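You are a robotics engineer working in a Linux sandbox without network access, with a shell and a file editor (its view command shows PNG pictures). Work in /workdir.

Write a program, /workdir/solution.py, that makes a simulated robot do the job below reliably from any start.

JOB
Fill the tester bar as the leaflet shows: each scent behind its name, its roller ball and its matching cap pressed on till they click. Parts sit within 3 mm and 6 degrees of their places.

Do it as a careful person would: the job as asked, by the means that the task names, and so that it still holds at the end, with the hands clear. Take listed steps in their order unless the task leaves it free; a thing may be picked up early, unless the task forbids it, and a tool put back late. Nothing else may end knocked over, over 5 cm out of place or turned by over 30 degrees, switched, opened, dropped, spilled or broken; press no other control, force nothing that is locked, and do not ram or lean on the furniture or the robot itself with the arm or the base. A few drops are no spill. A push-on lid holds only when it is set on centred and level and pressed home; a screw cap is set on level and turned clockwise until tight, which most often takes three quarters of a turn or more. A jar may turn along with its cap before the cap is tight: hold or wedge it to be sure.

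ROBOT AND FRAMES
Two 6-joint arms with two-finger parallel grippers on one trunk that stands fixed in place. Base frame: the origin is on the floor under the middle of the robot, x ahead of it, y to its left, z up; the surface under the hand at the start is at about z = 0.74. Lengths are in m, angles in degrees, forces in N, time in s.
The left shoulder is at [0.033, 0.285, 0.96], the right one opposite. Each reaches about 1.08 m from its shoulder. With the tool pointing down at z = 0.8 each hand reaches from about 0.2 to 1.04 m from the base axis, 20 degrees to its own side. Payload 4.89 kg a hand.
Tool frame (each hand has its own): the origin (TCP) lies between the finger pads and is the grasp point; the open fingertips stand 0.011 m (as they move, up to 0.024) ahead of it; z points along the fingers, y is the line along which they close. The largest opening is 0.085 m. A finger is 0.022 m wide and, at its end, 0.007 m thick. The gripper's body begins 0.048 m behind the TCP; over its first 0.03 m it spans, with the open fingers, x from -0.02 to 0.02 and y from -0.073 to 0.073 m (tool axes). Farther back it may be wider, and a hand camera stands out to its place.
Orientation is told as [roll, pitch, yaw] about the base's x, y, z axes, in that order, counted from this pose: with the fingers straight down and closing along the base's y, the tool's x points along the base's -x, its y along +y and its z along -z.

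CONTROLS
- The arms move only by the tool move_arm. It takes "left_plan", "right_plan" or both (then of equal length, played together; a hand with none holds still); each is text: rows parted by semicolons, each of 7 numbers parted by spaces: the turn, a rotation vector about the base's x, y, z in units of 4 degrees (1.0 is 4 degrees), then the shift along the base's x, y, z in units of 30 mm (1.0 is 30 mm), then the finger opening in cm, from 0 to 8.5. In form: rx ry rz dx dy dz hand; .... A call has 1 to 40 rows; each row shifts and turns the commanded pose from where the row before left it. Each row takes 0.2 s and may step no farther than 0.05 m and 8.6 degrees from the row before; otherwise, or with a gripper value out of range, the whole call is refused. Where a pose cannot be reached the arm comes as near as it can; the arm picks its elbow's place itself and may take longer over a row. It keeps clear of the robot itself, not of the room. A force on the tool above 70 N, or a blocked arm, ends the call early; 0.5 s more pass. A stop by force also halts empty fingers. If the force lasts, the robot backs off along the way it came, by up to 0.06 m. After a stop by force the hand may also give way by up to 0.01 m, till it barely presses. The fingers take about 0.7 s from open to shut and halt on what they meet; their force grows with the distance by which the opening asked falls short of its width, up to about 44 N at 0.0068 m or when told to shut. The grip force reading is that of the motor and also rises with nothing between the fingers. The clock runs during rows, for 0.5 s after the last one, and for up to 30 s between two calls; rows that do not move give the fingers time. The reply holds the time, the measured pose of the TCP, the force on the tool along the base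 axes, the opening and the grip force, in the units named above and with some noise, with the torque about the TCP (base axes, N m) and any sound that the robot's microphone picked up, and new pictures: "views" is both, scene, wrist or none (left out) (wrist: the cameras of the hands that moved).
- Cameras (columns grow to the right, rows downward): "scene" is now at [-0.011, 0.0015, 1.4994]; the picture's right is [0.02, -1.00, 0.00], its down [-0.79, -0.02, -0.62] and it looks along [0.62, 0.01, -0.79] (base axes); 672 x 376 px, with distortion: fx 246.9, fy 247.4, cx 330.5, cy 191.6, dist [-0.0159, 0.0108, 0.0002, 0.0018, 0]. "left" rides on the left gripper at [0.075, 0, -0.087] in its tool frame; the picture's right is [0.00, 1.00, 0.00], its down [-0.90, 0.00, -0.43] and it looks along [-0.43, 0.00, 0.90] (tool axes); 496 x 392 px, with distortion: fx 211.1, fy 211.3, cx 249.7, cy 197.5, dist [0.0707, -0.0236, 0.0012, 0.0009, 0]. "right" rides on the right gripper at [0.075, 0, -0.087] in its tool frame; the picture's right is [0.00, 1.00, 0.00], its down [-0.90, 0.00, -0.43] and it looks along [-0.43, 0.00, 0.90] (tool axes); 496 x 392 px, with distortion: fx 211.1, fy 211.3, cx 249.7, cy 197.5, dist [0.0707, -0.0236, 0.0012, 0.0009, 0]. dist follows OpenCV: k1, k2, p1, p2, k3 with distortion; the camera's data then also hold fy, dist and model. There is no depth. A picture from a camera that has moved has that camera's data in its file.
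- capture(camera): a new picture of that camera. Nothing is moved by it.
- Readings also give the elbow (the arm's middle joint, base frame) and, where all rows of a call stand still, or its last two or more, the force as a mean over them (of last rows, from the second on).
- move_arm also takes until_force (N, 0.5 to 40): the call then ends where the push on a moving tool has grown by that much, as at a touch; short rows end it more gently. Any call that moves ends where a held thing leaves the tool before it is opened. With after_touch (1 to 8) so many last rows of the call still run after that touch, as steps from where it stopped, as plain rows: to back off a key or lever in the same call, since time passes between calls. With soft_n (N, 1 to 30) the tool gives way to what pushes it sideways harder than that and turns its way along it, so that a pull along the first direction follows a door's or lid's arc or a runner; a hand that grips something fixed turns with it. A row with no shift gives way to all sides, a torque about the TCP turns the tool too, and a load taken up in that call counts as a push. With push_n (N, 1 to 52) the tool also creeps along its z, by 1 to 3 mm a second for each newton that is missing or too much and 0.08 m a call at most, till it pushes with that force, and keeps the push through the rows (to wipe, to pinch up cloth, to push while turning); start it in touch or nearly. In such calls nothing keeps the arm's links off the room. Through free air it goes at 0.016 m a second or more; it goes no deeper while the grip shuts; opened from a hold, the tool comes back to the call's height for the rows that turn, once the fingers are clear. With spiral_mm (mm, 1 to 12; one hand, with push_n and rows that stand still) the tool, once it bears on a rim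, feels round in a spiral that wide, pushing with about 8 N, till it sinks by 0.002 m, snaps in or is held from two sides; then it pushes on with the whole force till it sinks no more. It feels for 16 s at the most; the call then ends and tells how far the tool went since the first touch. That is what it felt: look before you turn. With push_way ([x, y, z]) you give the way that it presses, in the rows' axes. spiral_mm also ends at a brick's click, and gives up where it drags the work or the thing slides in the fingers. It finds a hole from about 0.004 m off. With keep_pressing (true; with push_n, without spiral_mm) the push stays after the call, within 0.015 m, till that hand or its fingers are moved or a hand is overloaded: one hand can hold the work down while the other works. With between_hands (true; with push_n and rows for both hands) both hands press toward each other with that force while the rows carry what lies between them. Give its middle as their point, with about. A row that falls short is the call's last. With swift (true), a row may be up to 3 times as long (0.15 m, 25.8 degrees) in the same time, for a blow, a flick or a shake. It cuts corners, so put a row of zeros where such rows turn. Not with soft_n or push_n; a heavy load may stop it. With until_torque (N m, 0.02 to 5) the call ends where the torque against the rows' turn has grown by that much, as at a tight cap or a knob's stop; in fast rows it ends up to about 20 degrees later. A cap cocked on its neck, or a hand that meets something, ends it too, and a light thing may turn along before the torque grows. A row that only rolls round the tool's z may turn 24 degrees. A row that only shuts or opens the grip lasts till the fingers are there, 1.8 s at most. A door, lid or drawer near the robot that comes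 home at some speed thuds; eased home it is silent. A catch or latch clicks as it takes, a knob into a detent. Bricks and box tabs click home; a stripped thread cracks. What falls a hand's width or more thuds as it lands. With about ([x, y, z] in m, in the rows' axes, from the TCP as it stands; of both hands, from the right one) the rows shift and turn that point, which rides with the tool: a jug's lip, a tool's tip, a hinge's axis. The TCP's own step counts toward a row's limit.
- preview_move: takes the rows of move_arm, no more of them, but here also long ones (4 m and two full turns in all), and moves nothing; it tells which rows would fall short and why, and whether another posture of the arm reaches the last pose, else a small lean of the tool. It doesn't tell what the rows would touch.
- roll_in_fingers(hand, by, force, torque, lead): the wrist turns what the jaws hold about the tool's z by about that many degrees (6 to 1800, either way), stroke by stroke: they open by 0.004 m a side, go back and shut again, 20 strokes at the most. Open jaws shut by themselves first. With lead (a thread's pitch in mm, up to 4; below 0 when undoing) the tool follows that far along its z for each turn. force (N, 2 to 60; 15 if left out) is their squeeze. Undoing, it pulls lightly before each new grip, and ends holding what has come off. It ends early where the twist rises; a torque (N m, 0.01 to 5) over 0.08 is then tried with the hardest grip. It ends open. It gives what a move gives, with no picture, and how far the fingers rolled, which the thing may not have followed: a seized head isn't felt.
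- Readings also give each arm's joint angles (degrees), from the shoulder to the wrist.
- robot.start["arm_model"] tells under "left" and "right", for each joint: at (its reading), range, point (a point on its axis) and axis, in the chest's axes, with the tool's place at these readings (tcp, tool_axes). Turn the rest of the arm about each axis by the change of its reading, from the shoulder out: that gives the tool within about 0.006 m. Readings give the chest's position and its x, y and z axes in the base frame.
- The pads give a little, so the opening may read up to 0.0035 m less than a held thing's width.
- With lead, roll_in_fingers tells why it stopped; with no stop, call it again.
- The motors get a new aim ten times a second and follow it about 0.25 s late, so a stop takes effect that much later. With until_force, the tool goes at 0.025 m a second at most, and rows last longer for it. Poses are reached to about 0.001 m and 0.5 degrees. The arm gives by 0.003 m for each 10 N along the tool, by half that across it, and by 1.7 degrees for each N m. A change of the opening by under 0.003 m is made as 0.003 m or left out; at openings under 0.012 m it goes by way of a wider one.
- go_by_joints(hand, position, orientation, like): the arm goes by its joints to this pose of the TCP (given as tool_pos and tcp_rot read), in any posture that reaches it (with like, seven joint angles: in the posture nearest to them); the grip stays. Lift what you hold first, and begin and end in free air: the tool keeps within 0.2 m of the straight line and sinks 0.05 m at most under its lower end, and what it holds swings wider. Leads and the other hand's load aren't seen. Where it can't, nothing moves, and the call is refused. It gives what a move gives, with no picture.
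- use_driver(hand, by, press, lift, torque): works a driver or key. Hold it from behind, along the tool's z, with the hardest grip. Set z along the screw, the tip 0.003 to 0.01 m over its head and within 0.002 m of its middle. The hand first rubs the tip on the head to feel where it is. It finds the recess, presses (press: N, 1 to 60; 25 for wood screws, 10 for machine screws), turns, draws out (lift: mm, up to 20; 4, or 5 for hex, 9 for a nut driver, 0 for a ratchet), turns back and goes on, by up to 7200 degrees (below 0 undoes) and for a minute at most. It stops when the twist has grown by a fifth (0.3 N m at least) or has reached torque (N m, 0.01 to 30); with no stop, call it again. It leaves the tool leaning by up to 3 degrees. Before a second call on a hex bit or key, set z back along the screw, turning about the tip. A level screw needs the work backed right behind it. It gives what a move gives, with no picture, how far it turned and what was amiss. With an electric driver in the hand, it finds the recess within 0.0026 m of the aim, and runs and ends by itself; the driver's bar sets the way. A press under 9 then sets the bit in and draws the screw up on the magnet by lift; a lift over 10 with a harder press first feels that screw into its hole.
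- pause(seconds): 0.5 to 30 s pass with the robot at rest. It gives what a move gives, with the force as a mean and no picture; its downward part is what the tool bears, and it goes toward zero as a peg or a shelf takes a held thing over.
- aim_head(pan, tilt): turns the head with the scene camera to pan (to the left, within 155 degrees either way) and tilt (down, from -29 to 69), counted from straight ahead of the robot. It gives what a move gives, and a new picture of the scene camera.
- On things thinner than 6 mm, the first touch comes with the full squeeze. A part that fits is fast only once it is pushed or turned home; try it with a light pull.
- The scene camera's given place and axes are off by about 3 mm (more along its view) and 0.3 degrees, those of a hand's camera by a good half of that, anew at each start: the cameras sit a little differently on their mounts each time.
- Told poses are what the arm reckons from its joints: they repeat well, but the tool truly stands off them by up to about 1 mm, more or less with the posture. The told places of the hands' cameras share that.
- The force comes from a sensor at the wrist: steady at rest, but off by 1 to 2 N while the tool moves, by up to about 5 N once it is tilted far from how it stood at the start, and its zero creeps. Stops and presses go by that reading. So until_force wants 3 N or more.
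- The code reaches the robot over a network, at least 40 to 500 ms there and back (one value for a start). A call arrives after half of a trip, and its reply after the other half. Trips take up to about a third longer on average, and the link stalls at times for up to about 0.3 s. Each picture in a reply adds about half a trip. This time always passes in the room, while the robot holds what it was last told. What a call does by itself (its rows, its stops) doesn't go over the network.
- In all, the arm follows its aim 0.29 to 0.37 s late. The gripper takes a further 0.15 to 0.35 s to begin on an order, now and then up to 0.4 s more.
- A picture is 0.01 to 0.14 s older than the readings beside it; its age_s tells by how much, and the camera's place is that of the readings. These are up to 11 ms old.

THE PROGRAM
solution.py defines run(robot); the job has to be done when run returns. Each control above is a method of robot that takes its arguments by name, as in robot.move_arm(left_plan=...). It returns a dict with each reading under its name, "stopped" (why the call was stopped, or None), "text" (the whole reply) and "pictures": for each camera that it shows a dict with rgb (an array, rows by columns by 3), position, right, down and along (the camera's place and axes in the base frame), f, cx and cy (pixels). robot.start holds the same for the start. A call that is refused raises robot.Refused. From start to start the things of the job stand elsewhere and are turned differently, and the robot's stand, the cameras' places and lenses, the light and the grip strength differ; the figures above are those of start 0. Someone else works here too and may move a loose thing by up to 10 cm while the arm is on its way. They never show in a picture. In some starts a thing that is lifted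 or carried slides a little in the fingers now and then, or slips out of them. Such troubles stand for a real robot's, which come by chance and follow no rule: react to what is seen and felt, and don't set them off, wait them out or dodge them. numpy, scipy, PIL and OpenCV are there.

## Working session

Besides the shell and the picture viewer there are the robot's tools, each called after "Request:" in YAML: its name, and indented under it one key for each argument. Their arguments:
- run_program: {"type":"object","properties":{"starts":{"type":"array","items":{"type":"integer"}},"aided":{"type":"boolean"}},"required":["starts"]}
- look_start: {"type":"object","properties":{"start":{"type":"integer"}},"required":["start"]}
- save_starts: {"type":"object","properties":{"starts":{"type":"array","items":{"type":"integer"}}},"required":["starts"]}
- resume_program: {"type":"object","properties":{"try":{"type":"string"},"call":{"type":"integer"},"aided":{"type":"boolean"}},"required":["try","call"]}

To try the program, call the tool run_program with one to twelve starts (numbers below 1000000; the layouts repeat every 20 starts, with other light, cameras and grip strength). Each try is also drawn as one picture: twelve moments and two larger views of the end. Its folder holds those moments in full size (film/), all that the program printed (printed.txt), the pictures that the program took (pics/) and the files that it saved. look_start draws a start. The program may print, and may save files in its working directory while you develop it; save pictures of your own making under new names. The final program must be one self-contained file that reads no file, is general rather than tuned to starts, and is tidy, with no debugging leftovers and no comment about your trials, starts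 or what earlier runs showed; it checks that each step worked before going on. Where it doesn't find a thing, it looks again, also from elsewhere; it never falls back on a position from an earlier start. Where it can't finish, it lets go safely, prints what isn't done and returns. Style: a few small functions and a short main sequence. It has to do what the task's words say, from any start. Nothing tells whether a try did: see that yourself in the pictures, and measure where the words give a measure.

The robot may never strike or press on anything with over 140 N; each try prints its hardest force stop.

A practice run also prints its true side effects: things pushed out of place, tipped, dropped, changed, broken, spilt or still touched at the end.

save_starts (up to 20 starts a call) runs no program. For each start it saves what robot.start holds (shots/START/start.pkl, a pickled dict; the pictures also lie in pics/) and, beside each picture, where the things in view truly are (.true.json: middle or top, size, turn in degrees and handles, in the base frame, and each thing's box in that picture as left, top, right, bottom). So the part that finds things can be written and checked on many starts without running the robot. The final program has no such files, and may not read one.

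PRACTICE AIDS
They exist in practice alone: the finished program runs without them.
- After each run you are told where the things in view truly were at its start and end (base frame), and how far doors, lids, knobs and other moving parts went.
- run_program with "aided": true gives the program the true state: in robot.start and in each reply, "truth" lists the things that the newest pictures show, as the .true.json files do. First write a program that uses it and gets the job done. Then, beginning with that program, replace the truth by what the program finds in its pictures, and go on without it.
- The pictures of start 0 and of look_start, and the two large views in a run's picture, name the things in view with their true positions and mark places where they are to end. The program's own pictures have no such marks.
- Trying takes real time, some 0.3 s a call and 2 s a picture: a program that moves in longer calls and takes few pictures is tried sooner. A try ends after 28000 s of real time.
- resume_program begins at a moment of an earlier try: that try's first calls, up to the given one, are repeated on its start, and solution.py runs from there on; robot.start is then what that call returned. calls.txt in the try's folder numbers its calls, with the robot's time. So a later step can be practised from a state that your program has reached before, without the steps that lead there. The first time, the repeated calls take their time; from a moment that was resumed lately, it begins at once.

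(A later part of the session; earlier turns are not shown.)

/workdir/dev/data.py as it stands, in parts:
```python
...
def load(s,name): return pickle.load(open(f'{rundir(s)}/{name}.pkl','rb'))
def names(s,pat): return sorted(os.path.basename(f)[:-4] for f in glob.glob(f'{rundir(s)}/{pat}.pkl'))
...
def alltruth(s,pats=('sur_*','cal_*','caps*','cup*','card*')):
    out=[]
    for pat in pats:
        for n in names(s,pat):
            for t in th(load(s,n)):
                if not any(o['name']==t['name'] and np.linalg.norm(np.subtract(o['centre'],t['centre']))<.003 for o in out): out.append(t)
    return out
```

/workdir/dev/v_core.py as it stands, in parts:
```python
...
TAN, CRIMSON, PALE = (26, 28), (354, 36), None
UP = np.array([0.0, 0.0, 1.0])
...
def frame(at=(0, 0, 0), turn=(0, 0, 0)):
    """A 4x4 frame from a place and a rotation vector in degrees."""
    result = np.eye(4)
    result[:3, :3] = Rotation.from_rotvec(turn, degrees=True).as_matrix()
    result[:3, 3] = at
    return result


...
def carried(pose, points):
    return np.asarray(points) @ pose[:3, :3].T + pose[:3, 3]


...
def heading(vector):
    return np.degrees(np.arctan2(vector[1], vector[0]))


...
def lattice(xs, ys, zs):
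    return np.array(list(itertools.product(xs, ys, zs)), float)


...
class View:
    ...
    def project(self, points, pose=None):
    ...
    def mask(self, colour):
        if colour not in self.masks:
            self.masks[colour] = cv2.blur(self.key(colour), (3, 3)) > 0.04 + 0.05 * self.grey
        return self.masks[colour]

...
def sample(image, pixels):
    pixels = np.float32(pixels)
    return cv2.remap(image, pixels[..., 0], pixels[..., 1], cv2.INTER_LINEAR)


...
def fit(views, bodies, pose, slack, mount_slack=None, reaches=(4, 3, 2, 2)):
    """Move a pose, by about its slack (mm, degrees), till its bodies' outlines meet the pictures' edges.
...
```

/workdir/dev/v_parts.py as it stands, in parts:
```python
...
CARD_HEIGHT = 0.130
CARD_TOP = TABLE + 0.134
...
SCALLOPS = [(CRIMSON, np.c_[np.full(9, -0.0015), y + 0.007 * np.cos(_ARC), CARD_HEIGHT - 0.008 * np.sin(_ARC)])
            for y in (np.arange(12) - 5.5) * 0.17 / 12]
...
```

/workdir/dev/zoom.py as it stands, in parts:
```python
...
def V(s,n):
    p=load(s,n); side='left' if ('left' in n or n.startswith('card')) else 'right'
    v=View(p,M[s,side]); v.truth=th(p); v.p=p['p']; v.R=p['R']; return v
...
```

View /workdir/start0/pics/000_scene.png

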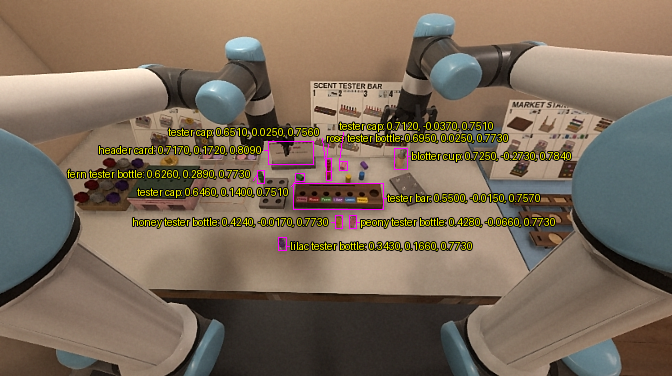

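```bash
cd /workdir; cat dev/data.py dev/zoom.py dev/t_par.py dev/t_rep.py dev/e6.py; ls runs; ls runs/008_start30
```

```text
import pickle,glob,numpy as np,os
def rundir(s): return sorted(glob.glob(f'/workdir/runs/00[789]_start{s}'))[-1]
def load(s,name): return pickle.load(open(f'{rundir(s)}/{name}.pkl','rb'))
def names(s,pat): return sorted(os.path.basename(f)[:-4] for f in glob.glob(f'{rundir(s)}/{pat}.pkl'))
def th(p):
    t=p['truth']; return t['things'] if isinstance(t,dict) else t
def alltruth(s,pats=('sur_*','cal_*','caps*','cup*','card*')):
    out=[]
    for pat in pats:
        for n in names(s,pat):
            for t in th(load(s,n)):
                if not any(o['name']==t['name'] and np.linalg.norm(np.subtract(o['centre'],t['centre']))<.003 for o in out): out.append(t)
    return out
from data import *
from v_core import *
M=pickle.load(open('/workdir/dev/mounts.pkl','rb'))
def V(s,n):
    p=load(s,n); side='left' if ('left' in n or n.startswith('card')) else 'right'
    v=View(p,M[s,side]); v.truth=th(p); v.p=p['p']; v.R=p['R']; return v
def crop(v,centre,sets,half=32,k=5,img=None):
    c=v.project(np.array(centre)); 
    A=np.array([[-k,0,k*(c[0]+half)],[0,-k,k*(c[1]+half)]],float)
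    im=cv2.warpAffine(np.uint8(np.clip((v.rgb if img is None else np.dstack([img]*3))*200,0,255))[...,::-1].copy(),A,(2*half*k,2*half*k),flags=cv2.INTER_CUBIC)
    for P in sets:
        for q in v.project(P)@A[:,:2].T+A[:,2]: cv2.circle(im,(int(round(q[0])),int(round(q[1]))),1,(255,255,0),-1)
    return im
def sheet(ims,cols,out='/tmp/a.png'):
    while len(ims)%cols: ims.append(np.zeros_like(ims[0]))
    cv2.imwrite(out,np.vstack([np.hstack(ims[i:i+cols]) for i in range(0,len(ims),cols)]))
def near(v,name):
    c=[t for t in v.truth if name in t['name']]; return min(c,key=lambda t:norm(np.subtract(t['centre'],v.p)[:2]))
def foot(t): return np.array([*t['centre'][:2],t['foot_top_z'][0]])
if __name__=='__main__':
    ims=[]
    for s in (20,21,23,26,27):
        v=V(s,[n for n in names(s,'hov_*') if 'cap' not in n and 'roller' not in n][0]);t=near(v,'tester bottle');ims.append(crop(v,t['centre'],[foot(t)+rings((.01,.022),(.01,.054),(.008,.066),(.01,0),count=16)]))
    for s in (20,21,23,26,27):
        v=V(s,names(s,'hov_roller*')[0]);t=near(v,'roller');ims.append(crop(v,t['centre'],[foot(t)+rings((.0065,.008),(.0065,.018),count=12)],16,10))
    for s in (30,31,32,33,34):
        v=V(s,'cup1');t=near(v,'cup');ims.append(crop(v,t['centre'],[foot(t)+rings((.0168,0),(.0168,.056),count=24)],40,4))
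    for s in (20,21,23,26,27):
        v=V(s,names(s,'hov_cap*')[0]);t=near(v,'cap');ims.append(crop(v,t['centre'],[foot(t)+rings((.0108,0),(.0108,.032),count=16)]))
    sheet(ims,5)
from zoom import *
from v_parts import *
import time,sys
R={}
for s in map(int,sys.argv[1:]):
    W=[V(s,n) for n in names(s,'sur_*')];T=alltruth(s);C=relief(W)
    b=[t for t in T if t['name']=='tester bar'][0];bar=frame([*b['centre'][:2],BAR_TOP],UP*(b['yaw']+90))
    ok=lambda p:(abs(carried(inv(bar),p)[:2])>(.048,.162)).any() and .25<p[0]<1.05 and abs(p[1])<.6
    for kind,name,cols,ls,keep in ((BOTTLE,'bottle',SCENTS,(0,),3),(CAP,'cap',SCENTS,(0,1),2),(CUP,'cup',{'':TAN},(0,),3),(ROLLER,'roller',{'':PALE},(0,),10)):
        for sc,h in cols.items():
            for l in ls:
                for score,P in search(W,kind,h,l,ok,keep):
                    c=carried(P,(0,0,kind.height/2));e=min([norm(np.subtract(t['centre'],c)) for t in T if name in t['name'] and (name!='bottle' or sc in t['name']) and (t['tilt']>45)==l]+[1])
                    R.setdefault((name,l,e<.007),[]).append((score,*tops(C,kind,P),s,sc,c.round(3)))
pickle.dump(R,open(f'/tmp/R{sys.argv[1]}.pkl','wb'))
import pickle,numpy as np
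R={}
for f in ('/tmp/R30.pkl','/tmp/R35.pkl'):
    for k,v in pickle.load(open(f,'rb')).items(): R.setdefault(k,[]).extend(v)
for k in sorted(R):
    A=np.array([r[:4] for r in R[k]]);print(k,len(A),'score',np.percentile(A[:,0],[0,10,50,100]).round(2),'top',np.percentile(A[:,1],[0,10,50,90,100]).round(),'n',np.percentile(A[:,2],[0,10,50]),'ring',np.percentile(A[:,3],[50,90,100]))
    if not k[2]:
        for r in sorted([r for r in R[k] if -14<r[1]<10],key=lambda r:-r[0])[:5]: print('      %.2f %.0f %d %d'%r[:4],*r[4:])
def things(d):
    t=d['truth']; return t['things'] if isinstance(t,dict) else t
def run(robot):
    L,A=Arm(robot,'left'),Arm(robot,'right')
    def find(d,n): return [t for t in things(d) if n in t['name']]
    pickle.dump(robot.start,open('start.pkl','wb'))
    B=np.array(find(robot.start,'bar')[0]['centre'])*[1,1,0]
    card=find(robot.start,'header');cup=find(robot.start,'cup')
    for a,s,o in ((L,1,A),(A,-1,L)):
        o.go(([0.45,-s*0.5,1.05],rot()))
        for i,(yaw,z,dx,dy) in enumerate([(0,0.99,0.0,0.0),(0,0.9,0.01,0.0),(70,0.9,-0.02,0.02),(-70,0.9,-0.02,-0.02)]):
            a.go((B+[dx,dy,z],rot(0,0,yaw)));a.snap(f'cal_{a.side}{i}')
        for i,(dx,dy) in enumerate([(-0.13,0.22),(0.05,0.22),(0.22,0.22)] if s>0 else [(-0.13,-0.02),(0.05,-0.02),(0.22,-0.02),(0.22,-0.26),(0.05,-0.26),(-0.13,-0.26)]):
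            for j in (0,1):
                q=B+[dx,dy+0.04*j-0.02,1.0];a.go((q,rot()));a.snap(f'sur_{a.side}{i}{"ab"[j]}')
        if s>0 and card:
            c=np.array(card[0]['centre'])*[1,1,0];y=card[0]['yaw']
            for j,(z,dy) in enumerate(((1.0,0),(0.93,0),(1.0,180),(0.93,180))):
                L.go((c+[0,0,z],rot(0,0,y+dy),0.03));L.snap(f'card{j}')
            L.go((c+[0,0,1.0],rot(0,0,0),0.085))
    for j,yaw in enumerate((0,90,-90)):
        A.go((B+[0.12,0.03,0.92],rot(0,0,yaw)));A.snap(f'caps{j}')
    if cup:
        c=np.array(cup[0]['centre'])*[1,1,0]
        A.go((c+[0,0,0.95],rot(),0.055));A.snap('cup0');A.go((c+[0,0,0.87],));A.snap('cup1');A.go((c+[0,0,0.95],))
002_start0
003_start0
004_start0
005_start0
006_start12
006_start13
006_start17
006_start4
006_start5
006_start9
007_start20
007_start21
007_start22
007_start23
007_start24
007_start25
007_start26
007_start27
007_start28
007_start29
008_start30
008_start31
008_start32
008_start33
008_start34
008_start35
008_start36
008_start37
008_start38
008_start39
cal_left0.pkl
cal_left0.png
cal_left1.pkl
cal_left1.png
cal_left2.pkl
cal_left2.png
cal_left3.pkl
cal_left3.png
cal_right0.pkl
cal_right0.png
cal_right1.pkl
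cal_right1.png
cal_right2.pkl
cal_right2.png
cal_right3.pkl
cal_right3.png
calls.txt
caps0.pkl
caps0.png
caps1.pkl
caps1.png
caps2.pkl
caps2.png
card0.pkl
card0.png
card1.pkl
card1.png
card2.pkl
card2.png
card3.pkl
card3.png
cup0.pkl
cup0.png
cup1.pkl
cup1.png
film
film.png
pics
printed.txt
solution.py
start.pkl
sur_left0a.pkl
sur_left0a.png
sur_left0b.pkl
sur_left0b.png
sur_left1a.pkl
sur_left1a.png
sur_left1b.pkl
sur_left1b.png
sur_left2a.pkl
sur_left2a.png
sur_left2b.pkl
sur_left2b.png
sur_right0a.pkl
sur_right0a.png
sur_right0b.pkl
sur_right0b.png
sur_right1a.pkl
sur_right1a.png
sur_right1b.pkl
sur_right1b.png
sur_right2a.pkl
sur_right2a.png
sur_right2b.pkl
sur_right2b.png
sur_right3a.pkl
sur_right3a.png
sur_right3b.pkl
sur_right3b.png
sur_right4a.pkl
sur_right4a.png
sur_right4b.pkl
sur_right4b.png
sur_right5a.pkl
sur_right5a.png
sur_right5b.pkl
sur_right5b.png
```

```bash
cd /workdir; cat dev/tile.py dev/t_cal.py; python3 -c "
import pickle
d=pickle.load(open('runs/008_start30/start.pkl','rb'))
for k,v in d.items():
    if k not in ('pictures','truth','text','arm_model'): print(k,v)
print(d['pictures']['left'].keys())
print(d['truth'][:3] if isinstance(d['truth'],list) else d['truth'])
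"; cat runs/008_start30/calls.txt | head -20
```

```text
import sys,cv2,numpy as np
# tile.py out scale cols rot files...
out,s,cols,r=sys.argv[1],float(sys.argv[2]),int(sys.argv[3]),int(sys.argv[4])
ims=[]
for f in sys.argv[5:]:
    im=cv2.imread(f)
    if r: im=im[::-1,::-1]
    im=cv2.resize(im,None,fx=s,fy=s,interpolation=cv2.INTER_CUBIC if s>=1 else cv2.INTER_AREA)
    cv2.putText(im,f.split('/')[-1][:-4],(5,18),0,0.6,(0,255,255),2)
    ims.append(im)
h=max(i.shape[0] for i in ims);w=max(i.shape[1] for i in ims)
ims=[cv2.copyMakeBorder(i,0,h-i.shape[0],0,w-i.shape[1],0) for i in ims]
while len(ims)%cols: ims.append(np.zeros_like(ims[0]))
cv2.imwrite(out,np.vstack([np.hstack(ims[i:i+cols]) for i in range(0,len(ims),cols)]))
from data import *
from v_core import *
import time
M={}
for s in range(20,40):
    st=pickle.load(open(f'/workdir/shots/{s-20}/start.pkl','rb')) if s<30 else load(s,'start')
    b=[t for t in alltruth(s) if t['name']=='tester bar'][0]
    e=lambda P:'none' if P is None else '%5.1f %5.1f %5.1f %5.2f'%(*((P[:3,3]-b['centre']-[0,0,.017])*1000),heading(P[:,0])-90-b['yaw'])
    o=f'{s} sc '+e(spot_bar(View(st['pictures']['scene'])))
    for side in ('left','right'):
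        V=[View(load(s,f'cal_{side}{i}')) for i in range(4)]
        t=time.time();P=spot_bar(V[0 if s>=30 else 3])
        P,q,m=fit(V,LABELS,P,(10,10,.3,0,0,3),(3,3,3,.3,.3,.3),(6,4,3,2,2))
        M[s,side]=m
        o+=' | '+e(P)+' q%.2f'%q+' m '+' '.join('%4.1f'%x for x in m[:3,3]*1000)+' '+' '.join('%4.1f'%x for x in Rotation.from_matrix(m[:3,:3]).as_rotvec(degrees=True))
    print(o)
print(time.time()-t)
pickle.dump(M,open('mounts.pkl','wb'))
stopped None
time_s 0.0
left_tool_pos [0.5505, 0.2666, 1.0183]
left_tcp_rot [0.0, 0.0, 0.0]
left_ft_force [0.0, 0.0, 0.0]
left_moment [0.0, 0.0, 0.0]
left_gripper_width 0.0851
left_grip_force 0.1
left_joint angles [2.2, 3.3, 0.0, 105.2, 108.5, 90.0, 2.2]
left_elbow [0.0841, 0.4119, 1.384]
right_tool_pos [0.5429, -0.1399, 1.096]
right_tcp_rot [0.0, 0.0, 0.0]
right_ft_force [0.0, 0.0, 0.0]
right_moment [0.0, 0.0, 0.0]
right_gripper_width 0.0851
right_grip_force 0.1
right_joint angles [16.2, 7.0, 0.0, 89.4, 96.4, 90.0, 16.2]
right_elbow [0.108, -0.3989, 1.3821]
chest position [0.0001, -0.0, 0.9601]
chest axes [[1.0, 0.0, 0.0], [0.0, 1.0, 0.0], [0.0, 0.0, 1.0]]
head pan, tilt [-0.7, 51.9]
dict_keys(['position', 'right', 'down', 'along', 'f', 'cx', 'cy', 'fy', 'dist', 'model', 'age_s', 'rgb'])
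[{'name': 'tester bar', 'centre': [0.6, -0.015, 0.757], 'size': [0.324, 0.096, 0.034], 'yaw': -90.0, 'tilt': 0, 'foot_top_z': [0.74, 0.774]}, {'name': 'peony tester bottle', 'centre': [0.756, -0.156, 0.773], 'size': [0.02, 0.02, 0.066], 'yaw': 12.0, 'tilt': 0, 'foot_top_z': [0.74, 0.806]}, {'name': 'rose tester bottle', 'centre': [0.427, 0.071, 0.773], 'size': [0.02, 0.02, 0.066], 'yaw': -151.0, 'tilt': 0, 'foot_top_z': [0.74, 0.806]}]
1 2.7 s move_arm
2 6.1 s move_arm
3 6.5 s capture
4 9.2 s move_arm
5 9.7 s capture
6 12.7 s move_arm
7 13.1 s capture
8 17.8 s move_arm
9 18.1 s capture
10 21.2 s move_arm
11 21.7 s capture
12 23.2 s move_arm
13 23.6 s capture
14 26.0 s move_arm
15 26.4 s capture
16 27.9 s move_arm
17 28.3 s capture
18 30.3 s move_arm
19 30.8 s capture
20 32.2 s move_arm
```

```bash
cd /workdir; python3 dev/tile.py /tmp/a.png 1.0 3 1 runs/008_start30/sur_left{0,1,2}a.png runs/008_start30/sur_right{0,1,2,5,4,3}a.png
```

```text
(no output)
```

View /tmp/a.png

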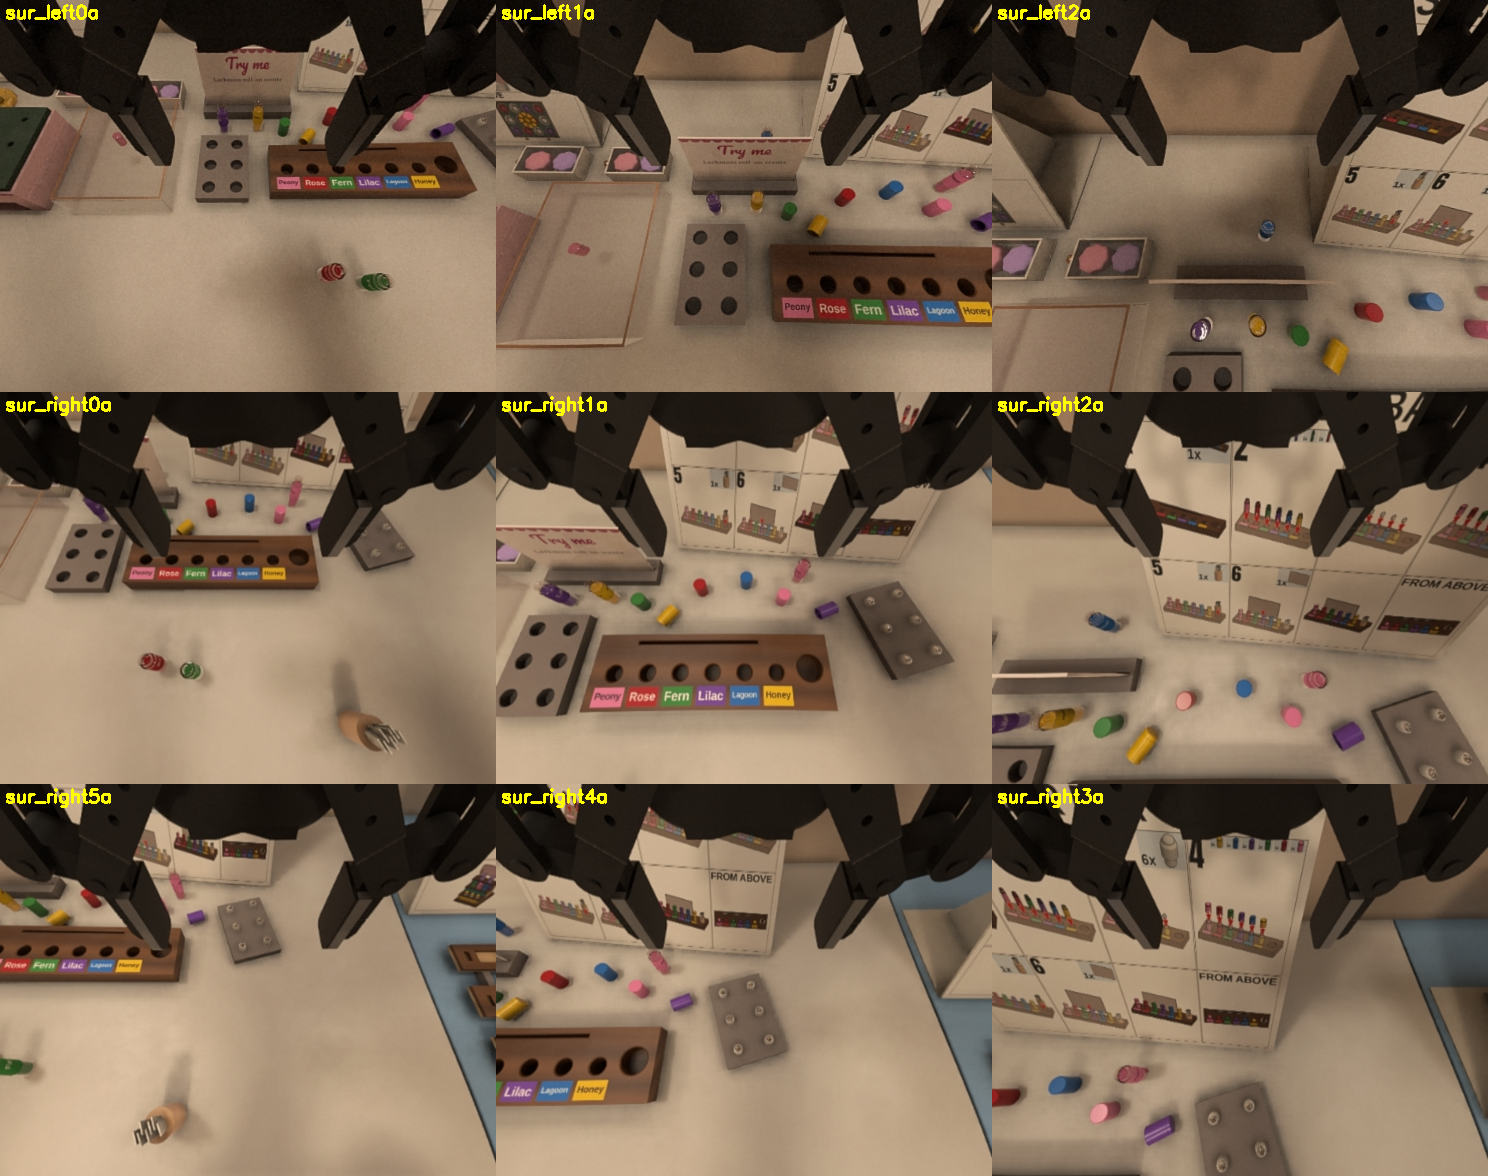

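```bash
cd /workdir/dev; cat > t_list.py <<'E'
from data import *
for s in range(20,40):
    T=alltruth(s)
    b=[t for t in T if t['name']=='tester bar'][0]
    c=[t for t in T if 'header' in t['name']]
    u=[t for t in T if 'cup' in t['name']]
    print(s,'bar',b['centre'][:2],b['yaw'],'card',[(t['centre'],t['yaw'],t['tilt']) for t in c],'cup',[(t['centre'],t['tilt']) for t in u])
print(set(t['name'] for s in range(20,40) for t in alltruth(s)))
E
python3 t_list.py
```

```text
20 bar [0.55, -0.015] -90.0 card [([0.717, 0.172, 0.809], -86.0, 2)] cup [([0.725, -0.273, 0.784], 0)]
21 bar [0.548, -0.071] -91.0 card [([0.751, 0.143, 0.809], -104.0, 2)] cup [([0.356, -0.135, 0.784], 0)]
22 bar [0.582, -0.17] -91.0 card [([0.768, 0.034, 0.809], -86.0, 2)] cup [([0.753, -0.218, 0.784], 0)]
23 bar [0.596, -0.029] -90.0 card [([0.769, 0.201, 0.809], -93.0, 2)] cup [([0.561, -0.403, 0.784], 0)]
24 bar [0.592, -0.017] -88.0 card [([0.795, 0.168, 0.809], -108.0, 2)] cup [([0.773, -0.092, 0.784], 0)]
25 bar [0.6, 0.035] -90.0 card [([0.764, 0.22, 0.809], -92.0, 2)] cup [([0.596, -0.338, 0.784], 0)]
26 bar [0.603, -0.032] -89.0 card [([0.781, 0.195, 0.809], -91.0, 2)] cup [([0.411, -0.114, 0.784], 0)]
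27 bar [0.6, -0.065] -90.0 card [([0.761, 0.142, 0.809], -87.0, 2)] cup [([0.776, -0.3, 0.784], 0)]
28 bar [0.605, 0.002] -90.0 card [([0.763, 0.186, 0.809], -90.0, 2)] cup [([0.747, -0.147, 0.784], 0)]
29 bar [0.609, -0.035] -89.0 card [([0.783, 0.208, 0.809], -87.0, 2)] cup [([0.487, -0.351, 0.784], 0)]
30 bar [0.6, -0.015] -90.0 card [([0.762, 0.185, 0.809], -90.0, 2)] cup [([0.353, -0.198, 0.784], 0)]
31 bar [0.601, -0.178] -91.0 card [([0.761, 0.032, 0.809], -87.0, 2)] cup [([0.452, -0.348, 0.784], 0)]
32 bar [0.59, -0.032] -94.0 card [([0.814, 0.171, 0.809], -111.0, 2)] cup [([0.766, -0.016, 0.784], 0)]
33 bar [0.606, -0.003] -88.0 card [([0.748, 0.176, 0.809], -91.0, 2)] cup [([0.758, -0.154, 0.784], 0)]
34 bar [0.561, 0.034] -90.0 card [([0.712, 0.235, 0.809], -90.0, 2)] cup [([0.591, -0.303, 0.784], 0)]
35 bar [0.65, -0.065] -90.0 card [([0.821, 0.113, 0.809], -85.0, 2)] cup [([0.535, -0.071, 0.784], 0)]
36 bar [0.588, 0.021] -89.0 card [([0.747, 0.258, 0.809], -93.0, 2)] cup [([0.755, -0.126, 0.784], 0)]
37 bar [0.6, -0.065] -90.0 card [([0.807, 0.16, 0.809], -80.0, 2)] cup [([0.764, -0.212, 0.784], 0)]
38 bar [0.594, -0.111] -85.0 card [([0.762, 0.085, 0.809], -90.0, 2)] cup [([0.489, -0.339, 0.784], 0)]
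39 bar [0.618, -0.031] -88.0 card [([0.766, 0.199, 0.809], -84.0, 2)] cup [([0.76, -0.01, 0.784], 0)]
{'lagoon tester bottle', 'roller ball', 'bottle block', 'honey tester bottle', 'tester cap', 'blotter cup', 'card block', 'tester bar', 'leaflet', 'header card', 'clear cover', 'peony tester bottle', 'rose tester bottle', 'fern tester bottle', 'lilac tester bottle'}
```

```bash
cd /workdir/dev; cat > t_card.py <<'E'
from zoom import *
from v_parts import *
import time
def spot_card(views):
    xs, ys = np.arange(0.25, 1.05, 0.002), np.arange(-0.55, 0.55, 0.002)
    grid = lattice(xs, ys, [CARD_TOP - 0.003]).reshape(len(xs), len(ys), 3)
    votes = np.minimum(sum(sample(np.float32(view.mask(CRIMSON)), view.project(grid)) for view in views) / 4, 1)
    patch = np.moveaxis(np.mgrid[-55:56, -55:56, :1][..., 0], 0, -1) * 0.002
    best, best_score = None, 0
    for turn in range(-70, 71, 2):
        across, along, _ = np.moveaxis(abs(carried(frame(turn=-UP * turn), patch)), -1, 0)
        line, beyond = (across < 0.003) & (along < 0.085), (across < 0.003) & (abs(along - 0.095) < 0.01)
        score = cv2.filter2D(votes, -1, (np.float32(line) - beyond) / line.sum())
        if score.max() > best_score:
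            best_score = score.max()
            best = frame(grid.reshape(-1, 3)[score.argmax()] - UP * (CARD_HEIGHT - 0.003), UP * turn)
    return best,best_score
for s in range(30,40):
    W=[V(s,n) for n in names(s,'sur_*')];T=alltruth(s)
    c=[t for t in T if 'header' in t['name']][0];P0=frame([*c['centre'][:2],.744],UP*(c['yaw']+90))
    t=time.time();P,q=spot_card(W);t=time.time()-t
    e=lambda P:'%5.1f %5.1f %5.1f %5.1f'%(*(carried(inv(P0),P[:3,3])*1000),heading(P[:,0])-90-c['yaw'])
    front=[v for v in W if carried(inv(P),v.pose[:3,3])[0]<-.1]
    Q,sh,_=fit(front,SCALLOPS,P,(3,3,.5,0,0,2),reaches=(3,2,2))
    o=''
    for n in ('sur_left1a','sur_left1b'):
        Q2,sh2,_=fit([V(s,n)],SCALLOPS,P,(3,3,.5,0,0,2),reaches=(4,3,2,2));o+=' | '+e(Q2)+' %.2f'%sh2
    print(s,e(P),'%.2f'%q,'|',e(Q),'%.2f'%sh,o,'%.1fs'%t)
E
python3 t_card.py
```

```text
30  -4.0  -1.0   0.0   0.0 0.87 |  -2.7  -1.5   0.8  -0.2 0.69  |  -2.3  -1.7   0.1  -0.3 0.81 |  -2.1  -1.9   0.1  -0.3 0.82 0.9s
31  -5.0   0.3   0.0   1.0 0.89 |  -2.9   0.2   0.8   0.1 0.72  |  -2.1  -0.4   0.2   0.2 0.81 |  -2.4  -0.2   0.1   0.1 0.80 0.8s
32  -6.0  -1.2   0.0   1.0 0.73 |  -3.6  -0.0  -0.4   0.1 0.66  |  -3.8  -0.3   0.1   0.1 0.88 |  -4.4  -0.1  -0.0   0.1 0.90 0.8s
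33  -6.0  -2.1   0.0  -1.0 0.85 |  -2.1   0.4  -0.7  -0.1 0.73  |  -3.0  -0.4   0.1  -0.1 0.84 |  -3.2  -0.4   0.1  -0.1 0.76 0.8s
34  -6.0  -1.0   0.0   0.0 0.96 |  -3.0   0.1  -0.6   0.1 0.74  |  -3.8  -0.8   0.1   0.1 0.77 |  -3.7  -0.0   0.1   0.0 0.80 0.8s
35  -6.9   1.6   0.0  -1.0 0.85 |  -3.4   1.1   0.1  -0.3 0.63  |  -4.0   1.4   0.1  -0.0 0.72 |  -3.6   1.8   0.1  -0.0 0.69 0.9s
36  -4.9  -2.3   0.0   1.0 0.71 |  -1.1  -0.0  -0.6  -0.0 0.75  |  -2.0  -0.2   0.1  -0.0 0.87 |  -1.7  -0.2   0.1  -0.0 0.89 0.8s
37  -6.9   1.2   0.0   0.0 0.84 |  -3.4   0.4  -0.6   0.1 0.78  |  -3.9   0.6   0.2   0.0 0.86 |  -4.2   0.5   0.2   0.0 0.87 0.8s
38  -6.0   1.0   0.0   0.0 0.85 |  -4.3   1.3   0.5   0.2 0.58  |  -3.3   0.1   0.1   0.4 0.74 |  -3.1  -0.6   0.0   0.2 0.74 0.8s
39  -6.1  -0.4   0.0   0.0 0.86 |  -2.6  -1.3  -0.3   0.1 0.68  |  -3.6  -0.8   0.1  -0.1 0.75 |  -3.5  -1.3   0.1  -0.1 0.76 0.8s
```

```bash
cd /workdir; grep -h -o "STOP.*" runs/*/printed.txt runs/*/log.txt 2>/dev/null | sed 's/[0-9.]\+/N/g' | sort | uniq -c | sort -rn | head -20; grep -h -o "{'.*}" runs/*/printed.txt runs/*/log.txt 2>/dev/null| sed 's/[0-9.]\+/N/g' | sort | uniq -c | sort -rn | head; cat dev/e4.py | head -80; ls -la runs/006_start4
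```

```text
      3 STOP stopped in row N (right hand): the force on the tool changed by as much as was asked; the commanded pose now lies on the row's line, as far along as the tool got
      3 STOP stopped in row N (left hand): the force on the tool changed by as much as was asked; the commanded pose now lies on the row's line, as far along as the tool got
     23 {'stopped': "stopped in row N (right hand): the force on the tool changed by as much as was asked; the commanded pose now lies on the row's line, as far along as the tool got", 'heard': 'snap', 'stopped in row N (right hand)': "the force on the tool changed by as much as was asked; the commanded pose now lies on the row's line, as far along as the tool got"}
      5 {'stopped': "stopped in row N (right hand): the force on the tool changed by as much as was asked; the commanded pose now lies on the row's line, as far along as the tool got", 'stopped in row N (right hand)': "the force on the tool changed by as much as was asked; the commanded pose now lies on the row's line, as far along as the tool got"}
      3 {'stopped': "stopped in row N (left hand): the force on the tool changed by as much as was asked; the commanded pose now lies on the row's line, as far along as the tool got", 'stopped in row N (left hand)': "the force on the tool changed by as much as was asked; the commanded pose now lies on the row's line, as far along as the tool got"}
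      1 {'stopped': "stopped in row N (right hand): the force on the tool changed by as much as was asked; the commanded pose now lies on the row's line, as far along as the tool got", 'stops so far': 'N, the hardest at N N', 'stopped in row N (right hand)': "the force on the tool changed by as much as was asked; the commanded pose now lies on the row's line, as far along as the tool got"}
      1 {'name': 'tester bar', 'centre': [N, -N, N], 'size': [N, N, N], 'yaw': -N, 'tilt': N, 'foot_top_z': [N, N]}, {'name': 'peony tester bottle', 'centre': [N, -N, N], 'size': [N, N, N], 'yaw': N, 'tilt': N, 'foot_top_z': [N, N]}, {'name': 'rose tester bottle', 'centre': [N, N, N], 'size': [N, N, N], 'yaw': -N, 'tilt': N, 'foot_top_z': [N, N]}, {'name': 'fern tester bottle', 'centre': [N, N, N], 'size': [N, N, N], 'yaw': N, 'tilt': N, 'foot_top_z': [N, N]}, {'name': 'lilac tester bottle', 'centre': [N, N, N], 'size': [N, N, N], 'yaw': N, 'tilt': N, 'foot_top_z': [N, N]}, {'name': 'lagoon tester bottle', 'centre': [N, N, N], 'size': [N, N, N], 'yaw': N, 'tilt': N, 'foot_top_z': [N, N]}, {'name': 'honey tester bottle', 'centre': [N, -N, N], 'size': [N, N, N], 'yaw': -N, 'tilt': N, 'foot_top_z': [N, N]}, {'name': 'blotter cup', 'centre': [N, -N, N], 'size': [N, N, N], 'yaw': -N, 'tilt': N, 'foot_top_z': [N, N]}, {'name': 'header card', 'centre': [N, N, N], 'size': [N, N, N], 'yaw': -N, 'tilt': N, 'foot_top_z': [N, N]}, {'name': 'roller ball', 'centre': [N, -N, N], 'size': [N, N, N], 'yaw': -N, 'tilt': N, 'foot_top_z': [N, N]}, {'name': 'tester cap', 'centre': [N, -N, N], 'size': [N, N, N], 'yaw': -N, 'tilt': N, 'foot_top_z': [N, N]}, {'name': 'roller ball', 'centre': [N, -N, N], 'size': [N, N, N], 'yaw': -N, 'tilt': N, 'foot_top_z': [N, N]}, {'name': 'tester cap', 'centre': [N, N, N],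 'size': [N, N, N], 'yaw': -N, 'tilt': N, 'foot_top_z': [N, N]}, {'name': 'roller ball', 'centre': [N, -N, N], 'size': [N, N, N], 'yaw': -N, 'tilt': N, 'foot_top_z': [N, N]}, {'name': 'tester cap', 'centre': [N, N, N], 'size': [N, N, N], 'yaw': -N, 'tilt': N, 'foot_top_z': [N, N]}, {'name': 'roller ball', 'centre': [N, -N, N], 'size': [N, N, N], 'yaw': -N, 'tilt': N, 'foot_top_z': [N, N]}
      1 {'heard': 'snap'}
def things(d):
    t=d['truth']; return t['things'] if isinstance(t,dict) else t
def run(robot):
    L,A=Arm(robot,'left'),Arm(robot,'right')
    up=np.array([0,0,1.])
    T0=things(robot.start); 
    def find(d,n,near=None):
        c=[t for t in things(d) if n in t['name']]
        if near is not None: c.sort(key=lambda t:np.linalg.norm(np.array(t['centre'])-near))
        return c[0]
    last={}
    def watch(a,tag,n=None):
        for t in things(a.d):
            if 'roller' in t['name'] or 'cap' in t['name'] or (n and n in t['name']):continue
            if t['name'] in last and np.linalg.norm(np.array(t['centre'])-last[t['name']])>0.004 : print('   MOVED',t['name'],last[t['name']],t['centre'],t['yaw'],t['tilt'],'at',tag,a.d['time_s'])
            last[t['name']]=np.array(t['centre'])
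        if n:
            t=find(a.d,n,a.p); last.pop(t['name'],0)
            print('  ',tag,n,'t=%.1f'%a.d['time_s'],np.round((np.array(t['centre'])-a.p)@a.R*1000,1),'tilt',t['tilt'],'w',a.width,a.d[a.side+'_grip_force'],a.d.get('heard') or '',(a.d['stopped'] or '')[:150] if 'as much as' not in (a.d['stopped'] or '') else '')
    L.go(([0.45,0.45,1.0],));watch(L,'park')
    names=['peony','rose','fern','lilac','lagoon','honey']
    def hole(i):
        b=find(A.d,'bar');y=np.radians(b['yaw']);u=np.array([np.cos(y),np.sin(y),0]);v=np.cross(up,u)
        h=np.array(b['centre'])+u*(-0.132+0.044*i)-0.004*v;h[2]=0;return h
    done=[]
    for i,n in enumerate(names):
        try: b=np.array(find(A.d,n)['centre'])
        except IndexError: continue
        if b[0]>0.53: continue
        A.go(([b[0],b[1],0.92],rot(),0.035));watch(A,'approach')
        b=np.array(find(A.d,n)['centre']);A.go(([b[0],b[1],0.87],));watch(A,'approach2');b=np.array(find(A.d,n)['centre'])
        A.go(([b[0],b[1],0.87],),([b[0],b[1],0.805],));watch(A,'down');A.go((A.p,None,0.0));watch(A,'grip',n)
        A.go((A.p+0.04*up,));watch(A,'lift',n);A.go((A.p+0.06*up,));watch(A,'lift2',n)
        h=hole(i);A.go((h+0.905*up,));watch(A,'carry',n);A.go((h+0.85*up,));watch(A,'over',n)
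        if A.width<0.01: A.go((h+0.92*up,None,0.035));watch(A,'lost',n);continue
        A.go((h+0.80*up,),until_force=12,step=0.01);watch(A,'in',n)
        A.go((A.p,None,0.035));A.go((h+0.92*up,));watch(A,'out');done.append(i)
    for i in done:
        A.go(([0.6,-0.3,0.92],None,0.028),views='wrist');watch(A,'approach')
        r=np.array(find(A.d,'roller',np.array([.6,-.4,.75]))['centre'])
        A.go(([r[0],r[1],0.82],));watch(A,'approach2');r=np.array(find(A.d,'roller',r)['centre'])
        A.go(([r[0],r[1],0.81],),([r[0],r[1],0.779],));A.go((A.p,None,0.0));n='roller';watch(A,'grip',n)
        A.go((A.p+0.04*up,));watch(A,'lift',n);A.go((A.p+0.06*up,));watch(A,'lift2',n)
        h=hole(i);A.go((h+0.88*up,));watch(A,'carry',n);A.go((h+0.855*up,));watch(A,'over',n)
        if A.width<0.01: A.go((h+0.92*up,None,0.035));watch(A,'lost',n);continue
        A.go((h+0.815*up,),until_force=38,step=0.01);watch(A,'in',n);info(A)
        A.go((A.p,None,0.028));A.go((h+0.92*up,));watch(A,'out')
total 1400
drwxr-xr-x  4 agent agent    4096 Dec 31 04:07 .
drwxr-xr-x 32 agent agent    4096 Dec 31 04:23 ..
-rw-r--r--  1 agent agent    2111 Jan  1  1970 calls.txt
drwxr-xr-x  2 agent agent    4096 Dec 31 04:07 film
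-rw-r--r--  1 agent agent 1395634 Jan  1  1970 film.png
drwxr-xr-x  2 agent agent    4096 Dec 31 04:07 pics
-rw-r--r--  1 agent agent    7420 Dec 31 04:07 printed.txt
-rw-r--r--  1 agent agent    5840 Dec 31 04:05 solution.py
```

```bash
cd /workdir; ls runs/008_start30/pics | head -8; cat runs/008_start30/pics/$(ls runs/008_start30/pics | grep json | sed -n 5p); df -h /workdir | tail -1; du -sh runs; python3 --version; cat runs/008_start30/printed.txt | head; python3 - <<'E'
import pickle
d=pickle.load(open('/workdir/runs/008_start30/start.pkl','rb'))
print(d['text'])
E
```

```text
000_left.json
000_left.png
000_right.json
000_right.png
000_scene.json
000_scene.png
004_left.json
004_left.png
{"position": [0.5352, -0.0159, 0.9863], "right": [0.0009, 1.0, -0.0017], "down": [0.9026, -0.0001, 0.4305], "along": [0.4305, -0.002, -0.9026], "f": 211.1, "cx": 249.7, "cy": 197.5, "fy": 211.3, "dist": [0.0707, -0.0236, 0.0012, 0.0009, 0], "model": "radial", "age_s": 0.052}/dev/vda        252G  2.5G   79G   4% /
1.1G	runs
Python 3.13.15
time_s: 0.0
left_tool_pos: [0.5505, 0.2666, 1.0183]
left_tcp_rot: [0.0, 0.0, 0.0]
left_ft_force: [0.0, 0.0, 0.0]
left_moment: [0.0, 0.0, 0.0]
left_gripper_width: 0.0851
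left_grip_force: 0.1
left_joint angles: [2.2, 3.3, 0.0, 105.2, 108.5, 90.0, 2.2]
left_elbow: [0.0841, 0.4119, 1.384]
right_tool_pos: [0.5429, -0.1399, 1.096]
right_tcp_rot: [0.0, 0.0, 0.0]
right_ft_force: [0.0, 0.0, 0.0]
right_moment: [0.0, 0.0, 0.0]
right_gripper_width: 0.0851
right_grip_force: 0.1
right_joint angles: [16.2, 7.0, 0.0, 89.4, 96.4, 90.0, 16.2]
right_elbow: [0.108, -0.3989, 1.3821]
chest position: [0.0001, -0.0, 0.9601]
chest axes: [[1.0, 0.0, 0.0], [0.0, 1.0, 0.0], [0.0, 0.0, 1.0]]
head pan, tilt: [-0.7, 51.9]
```

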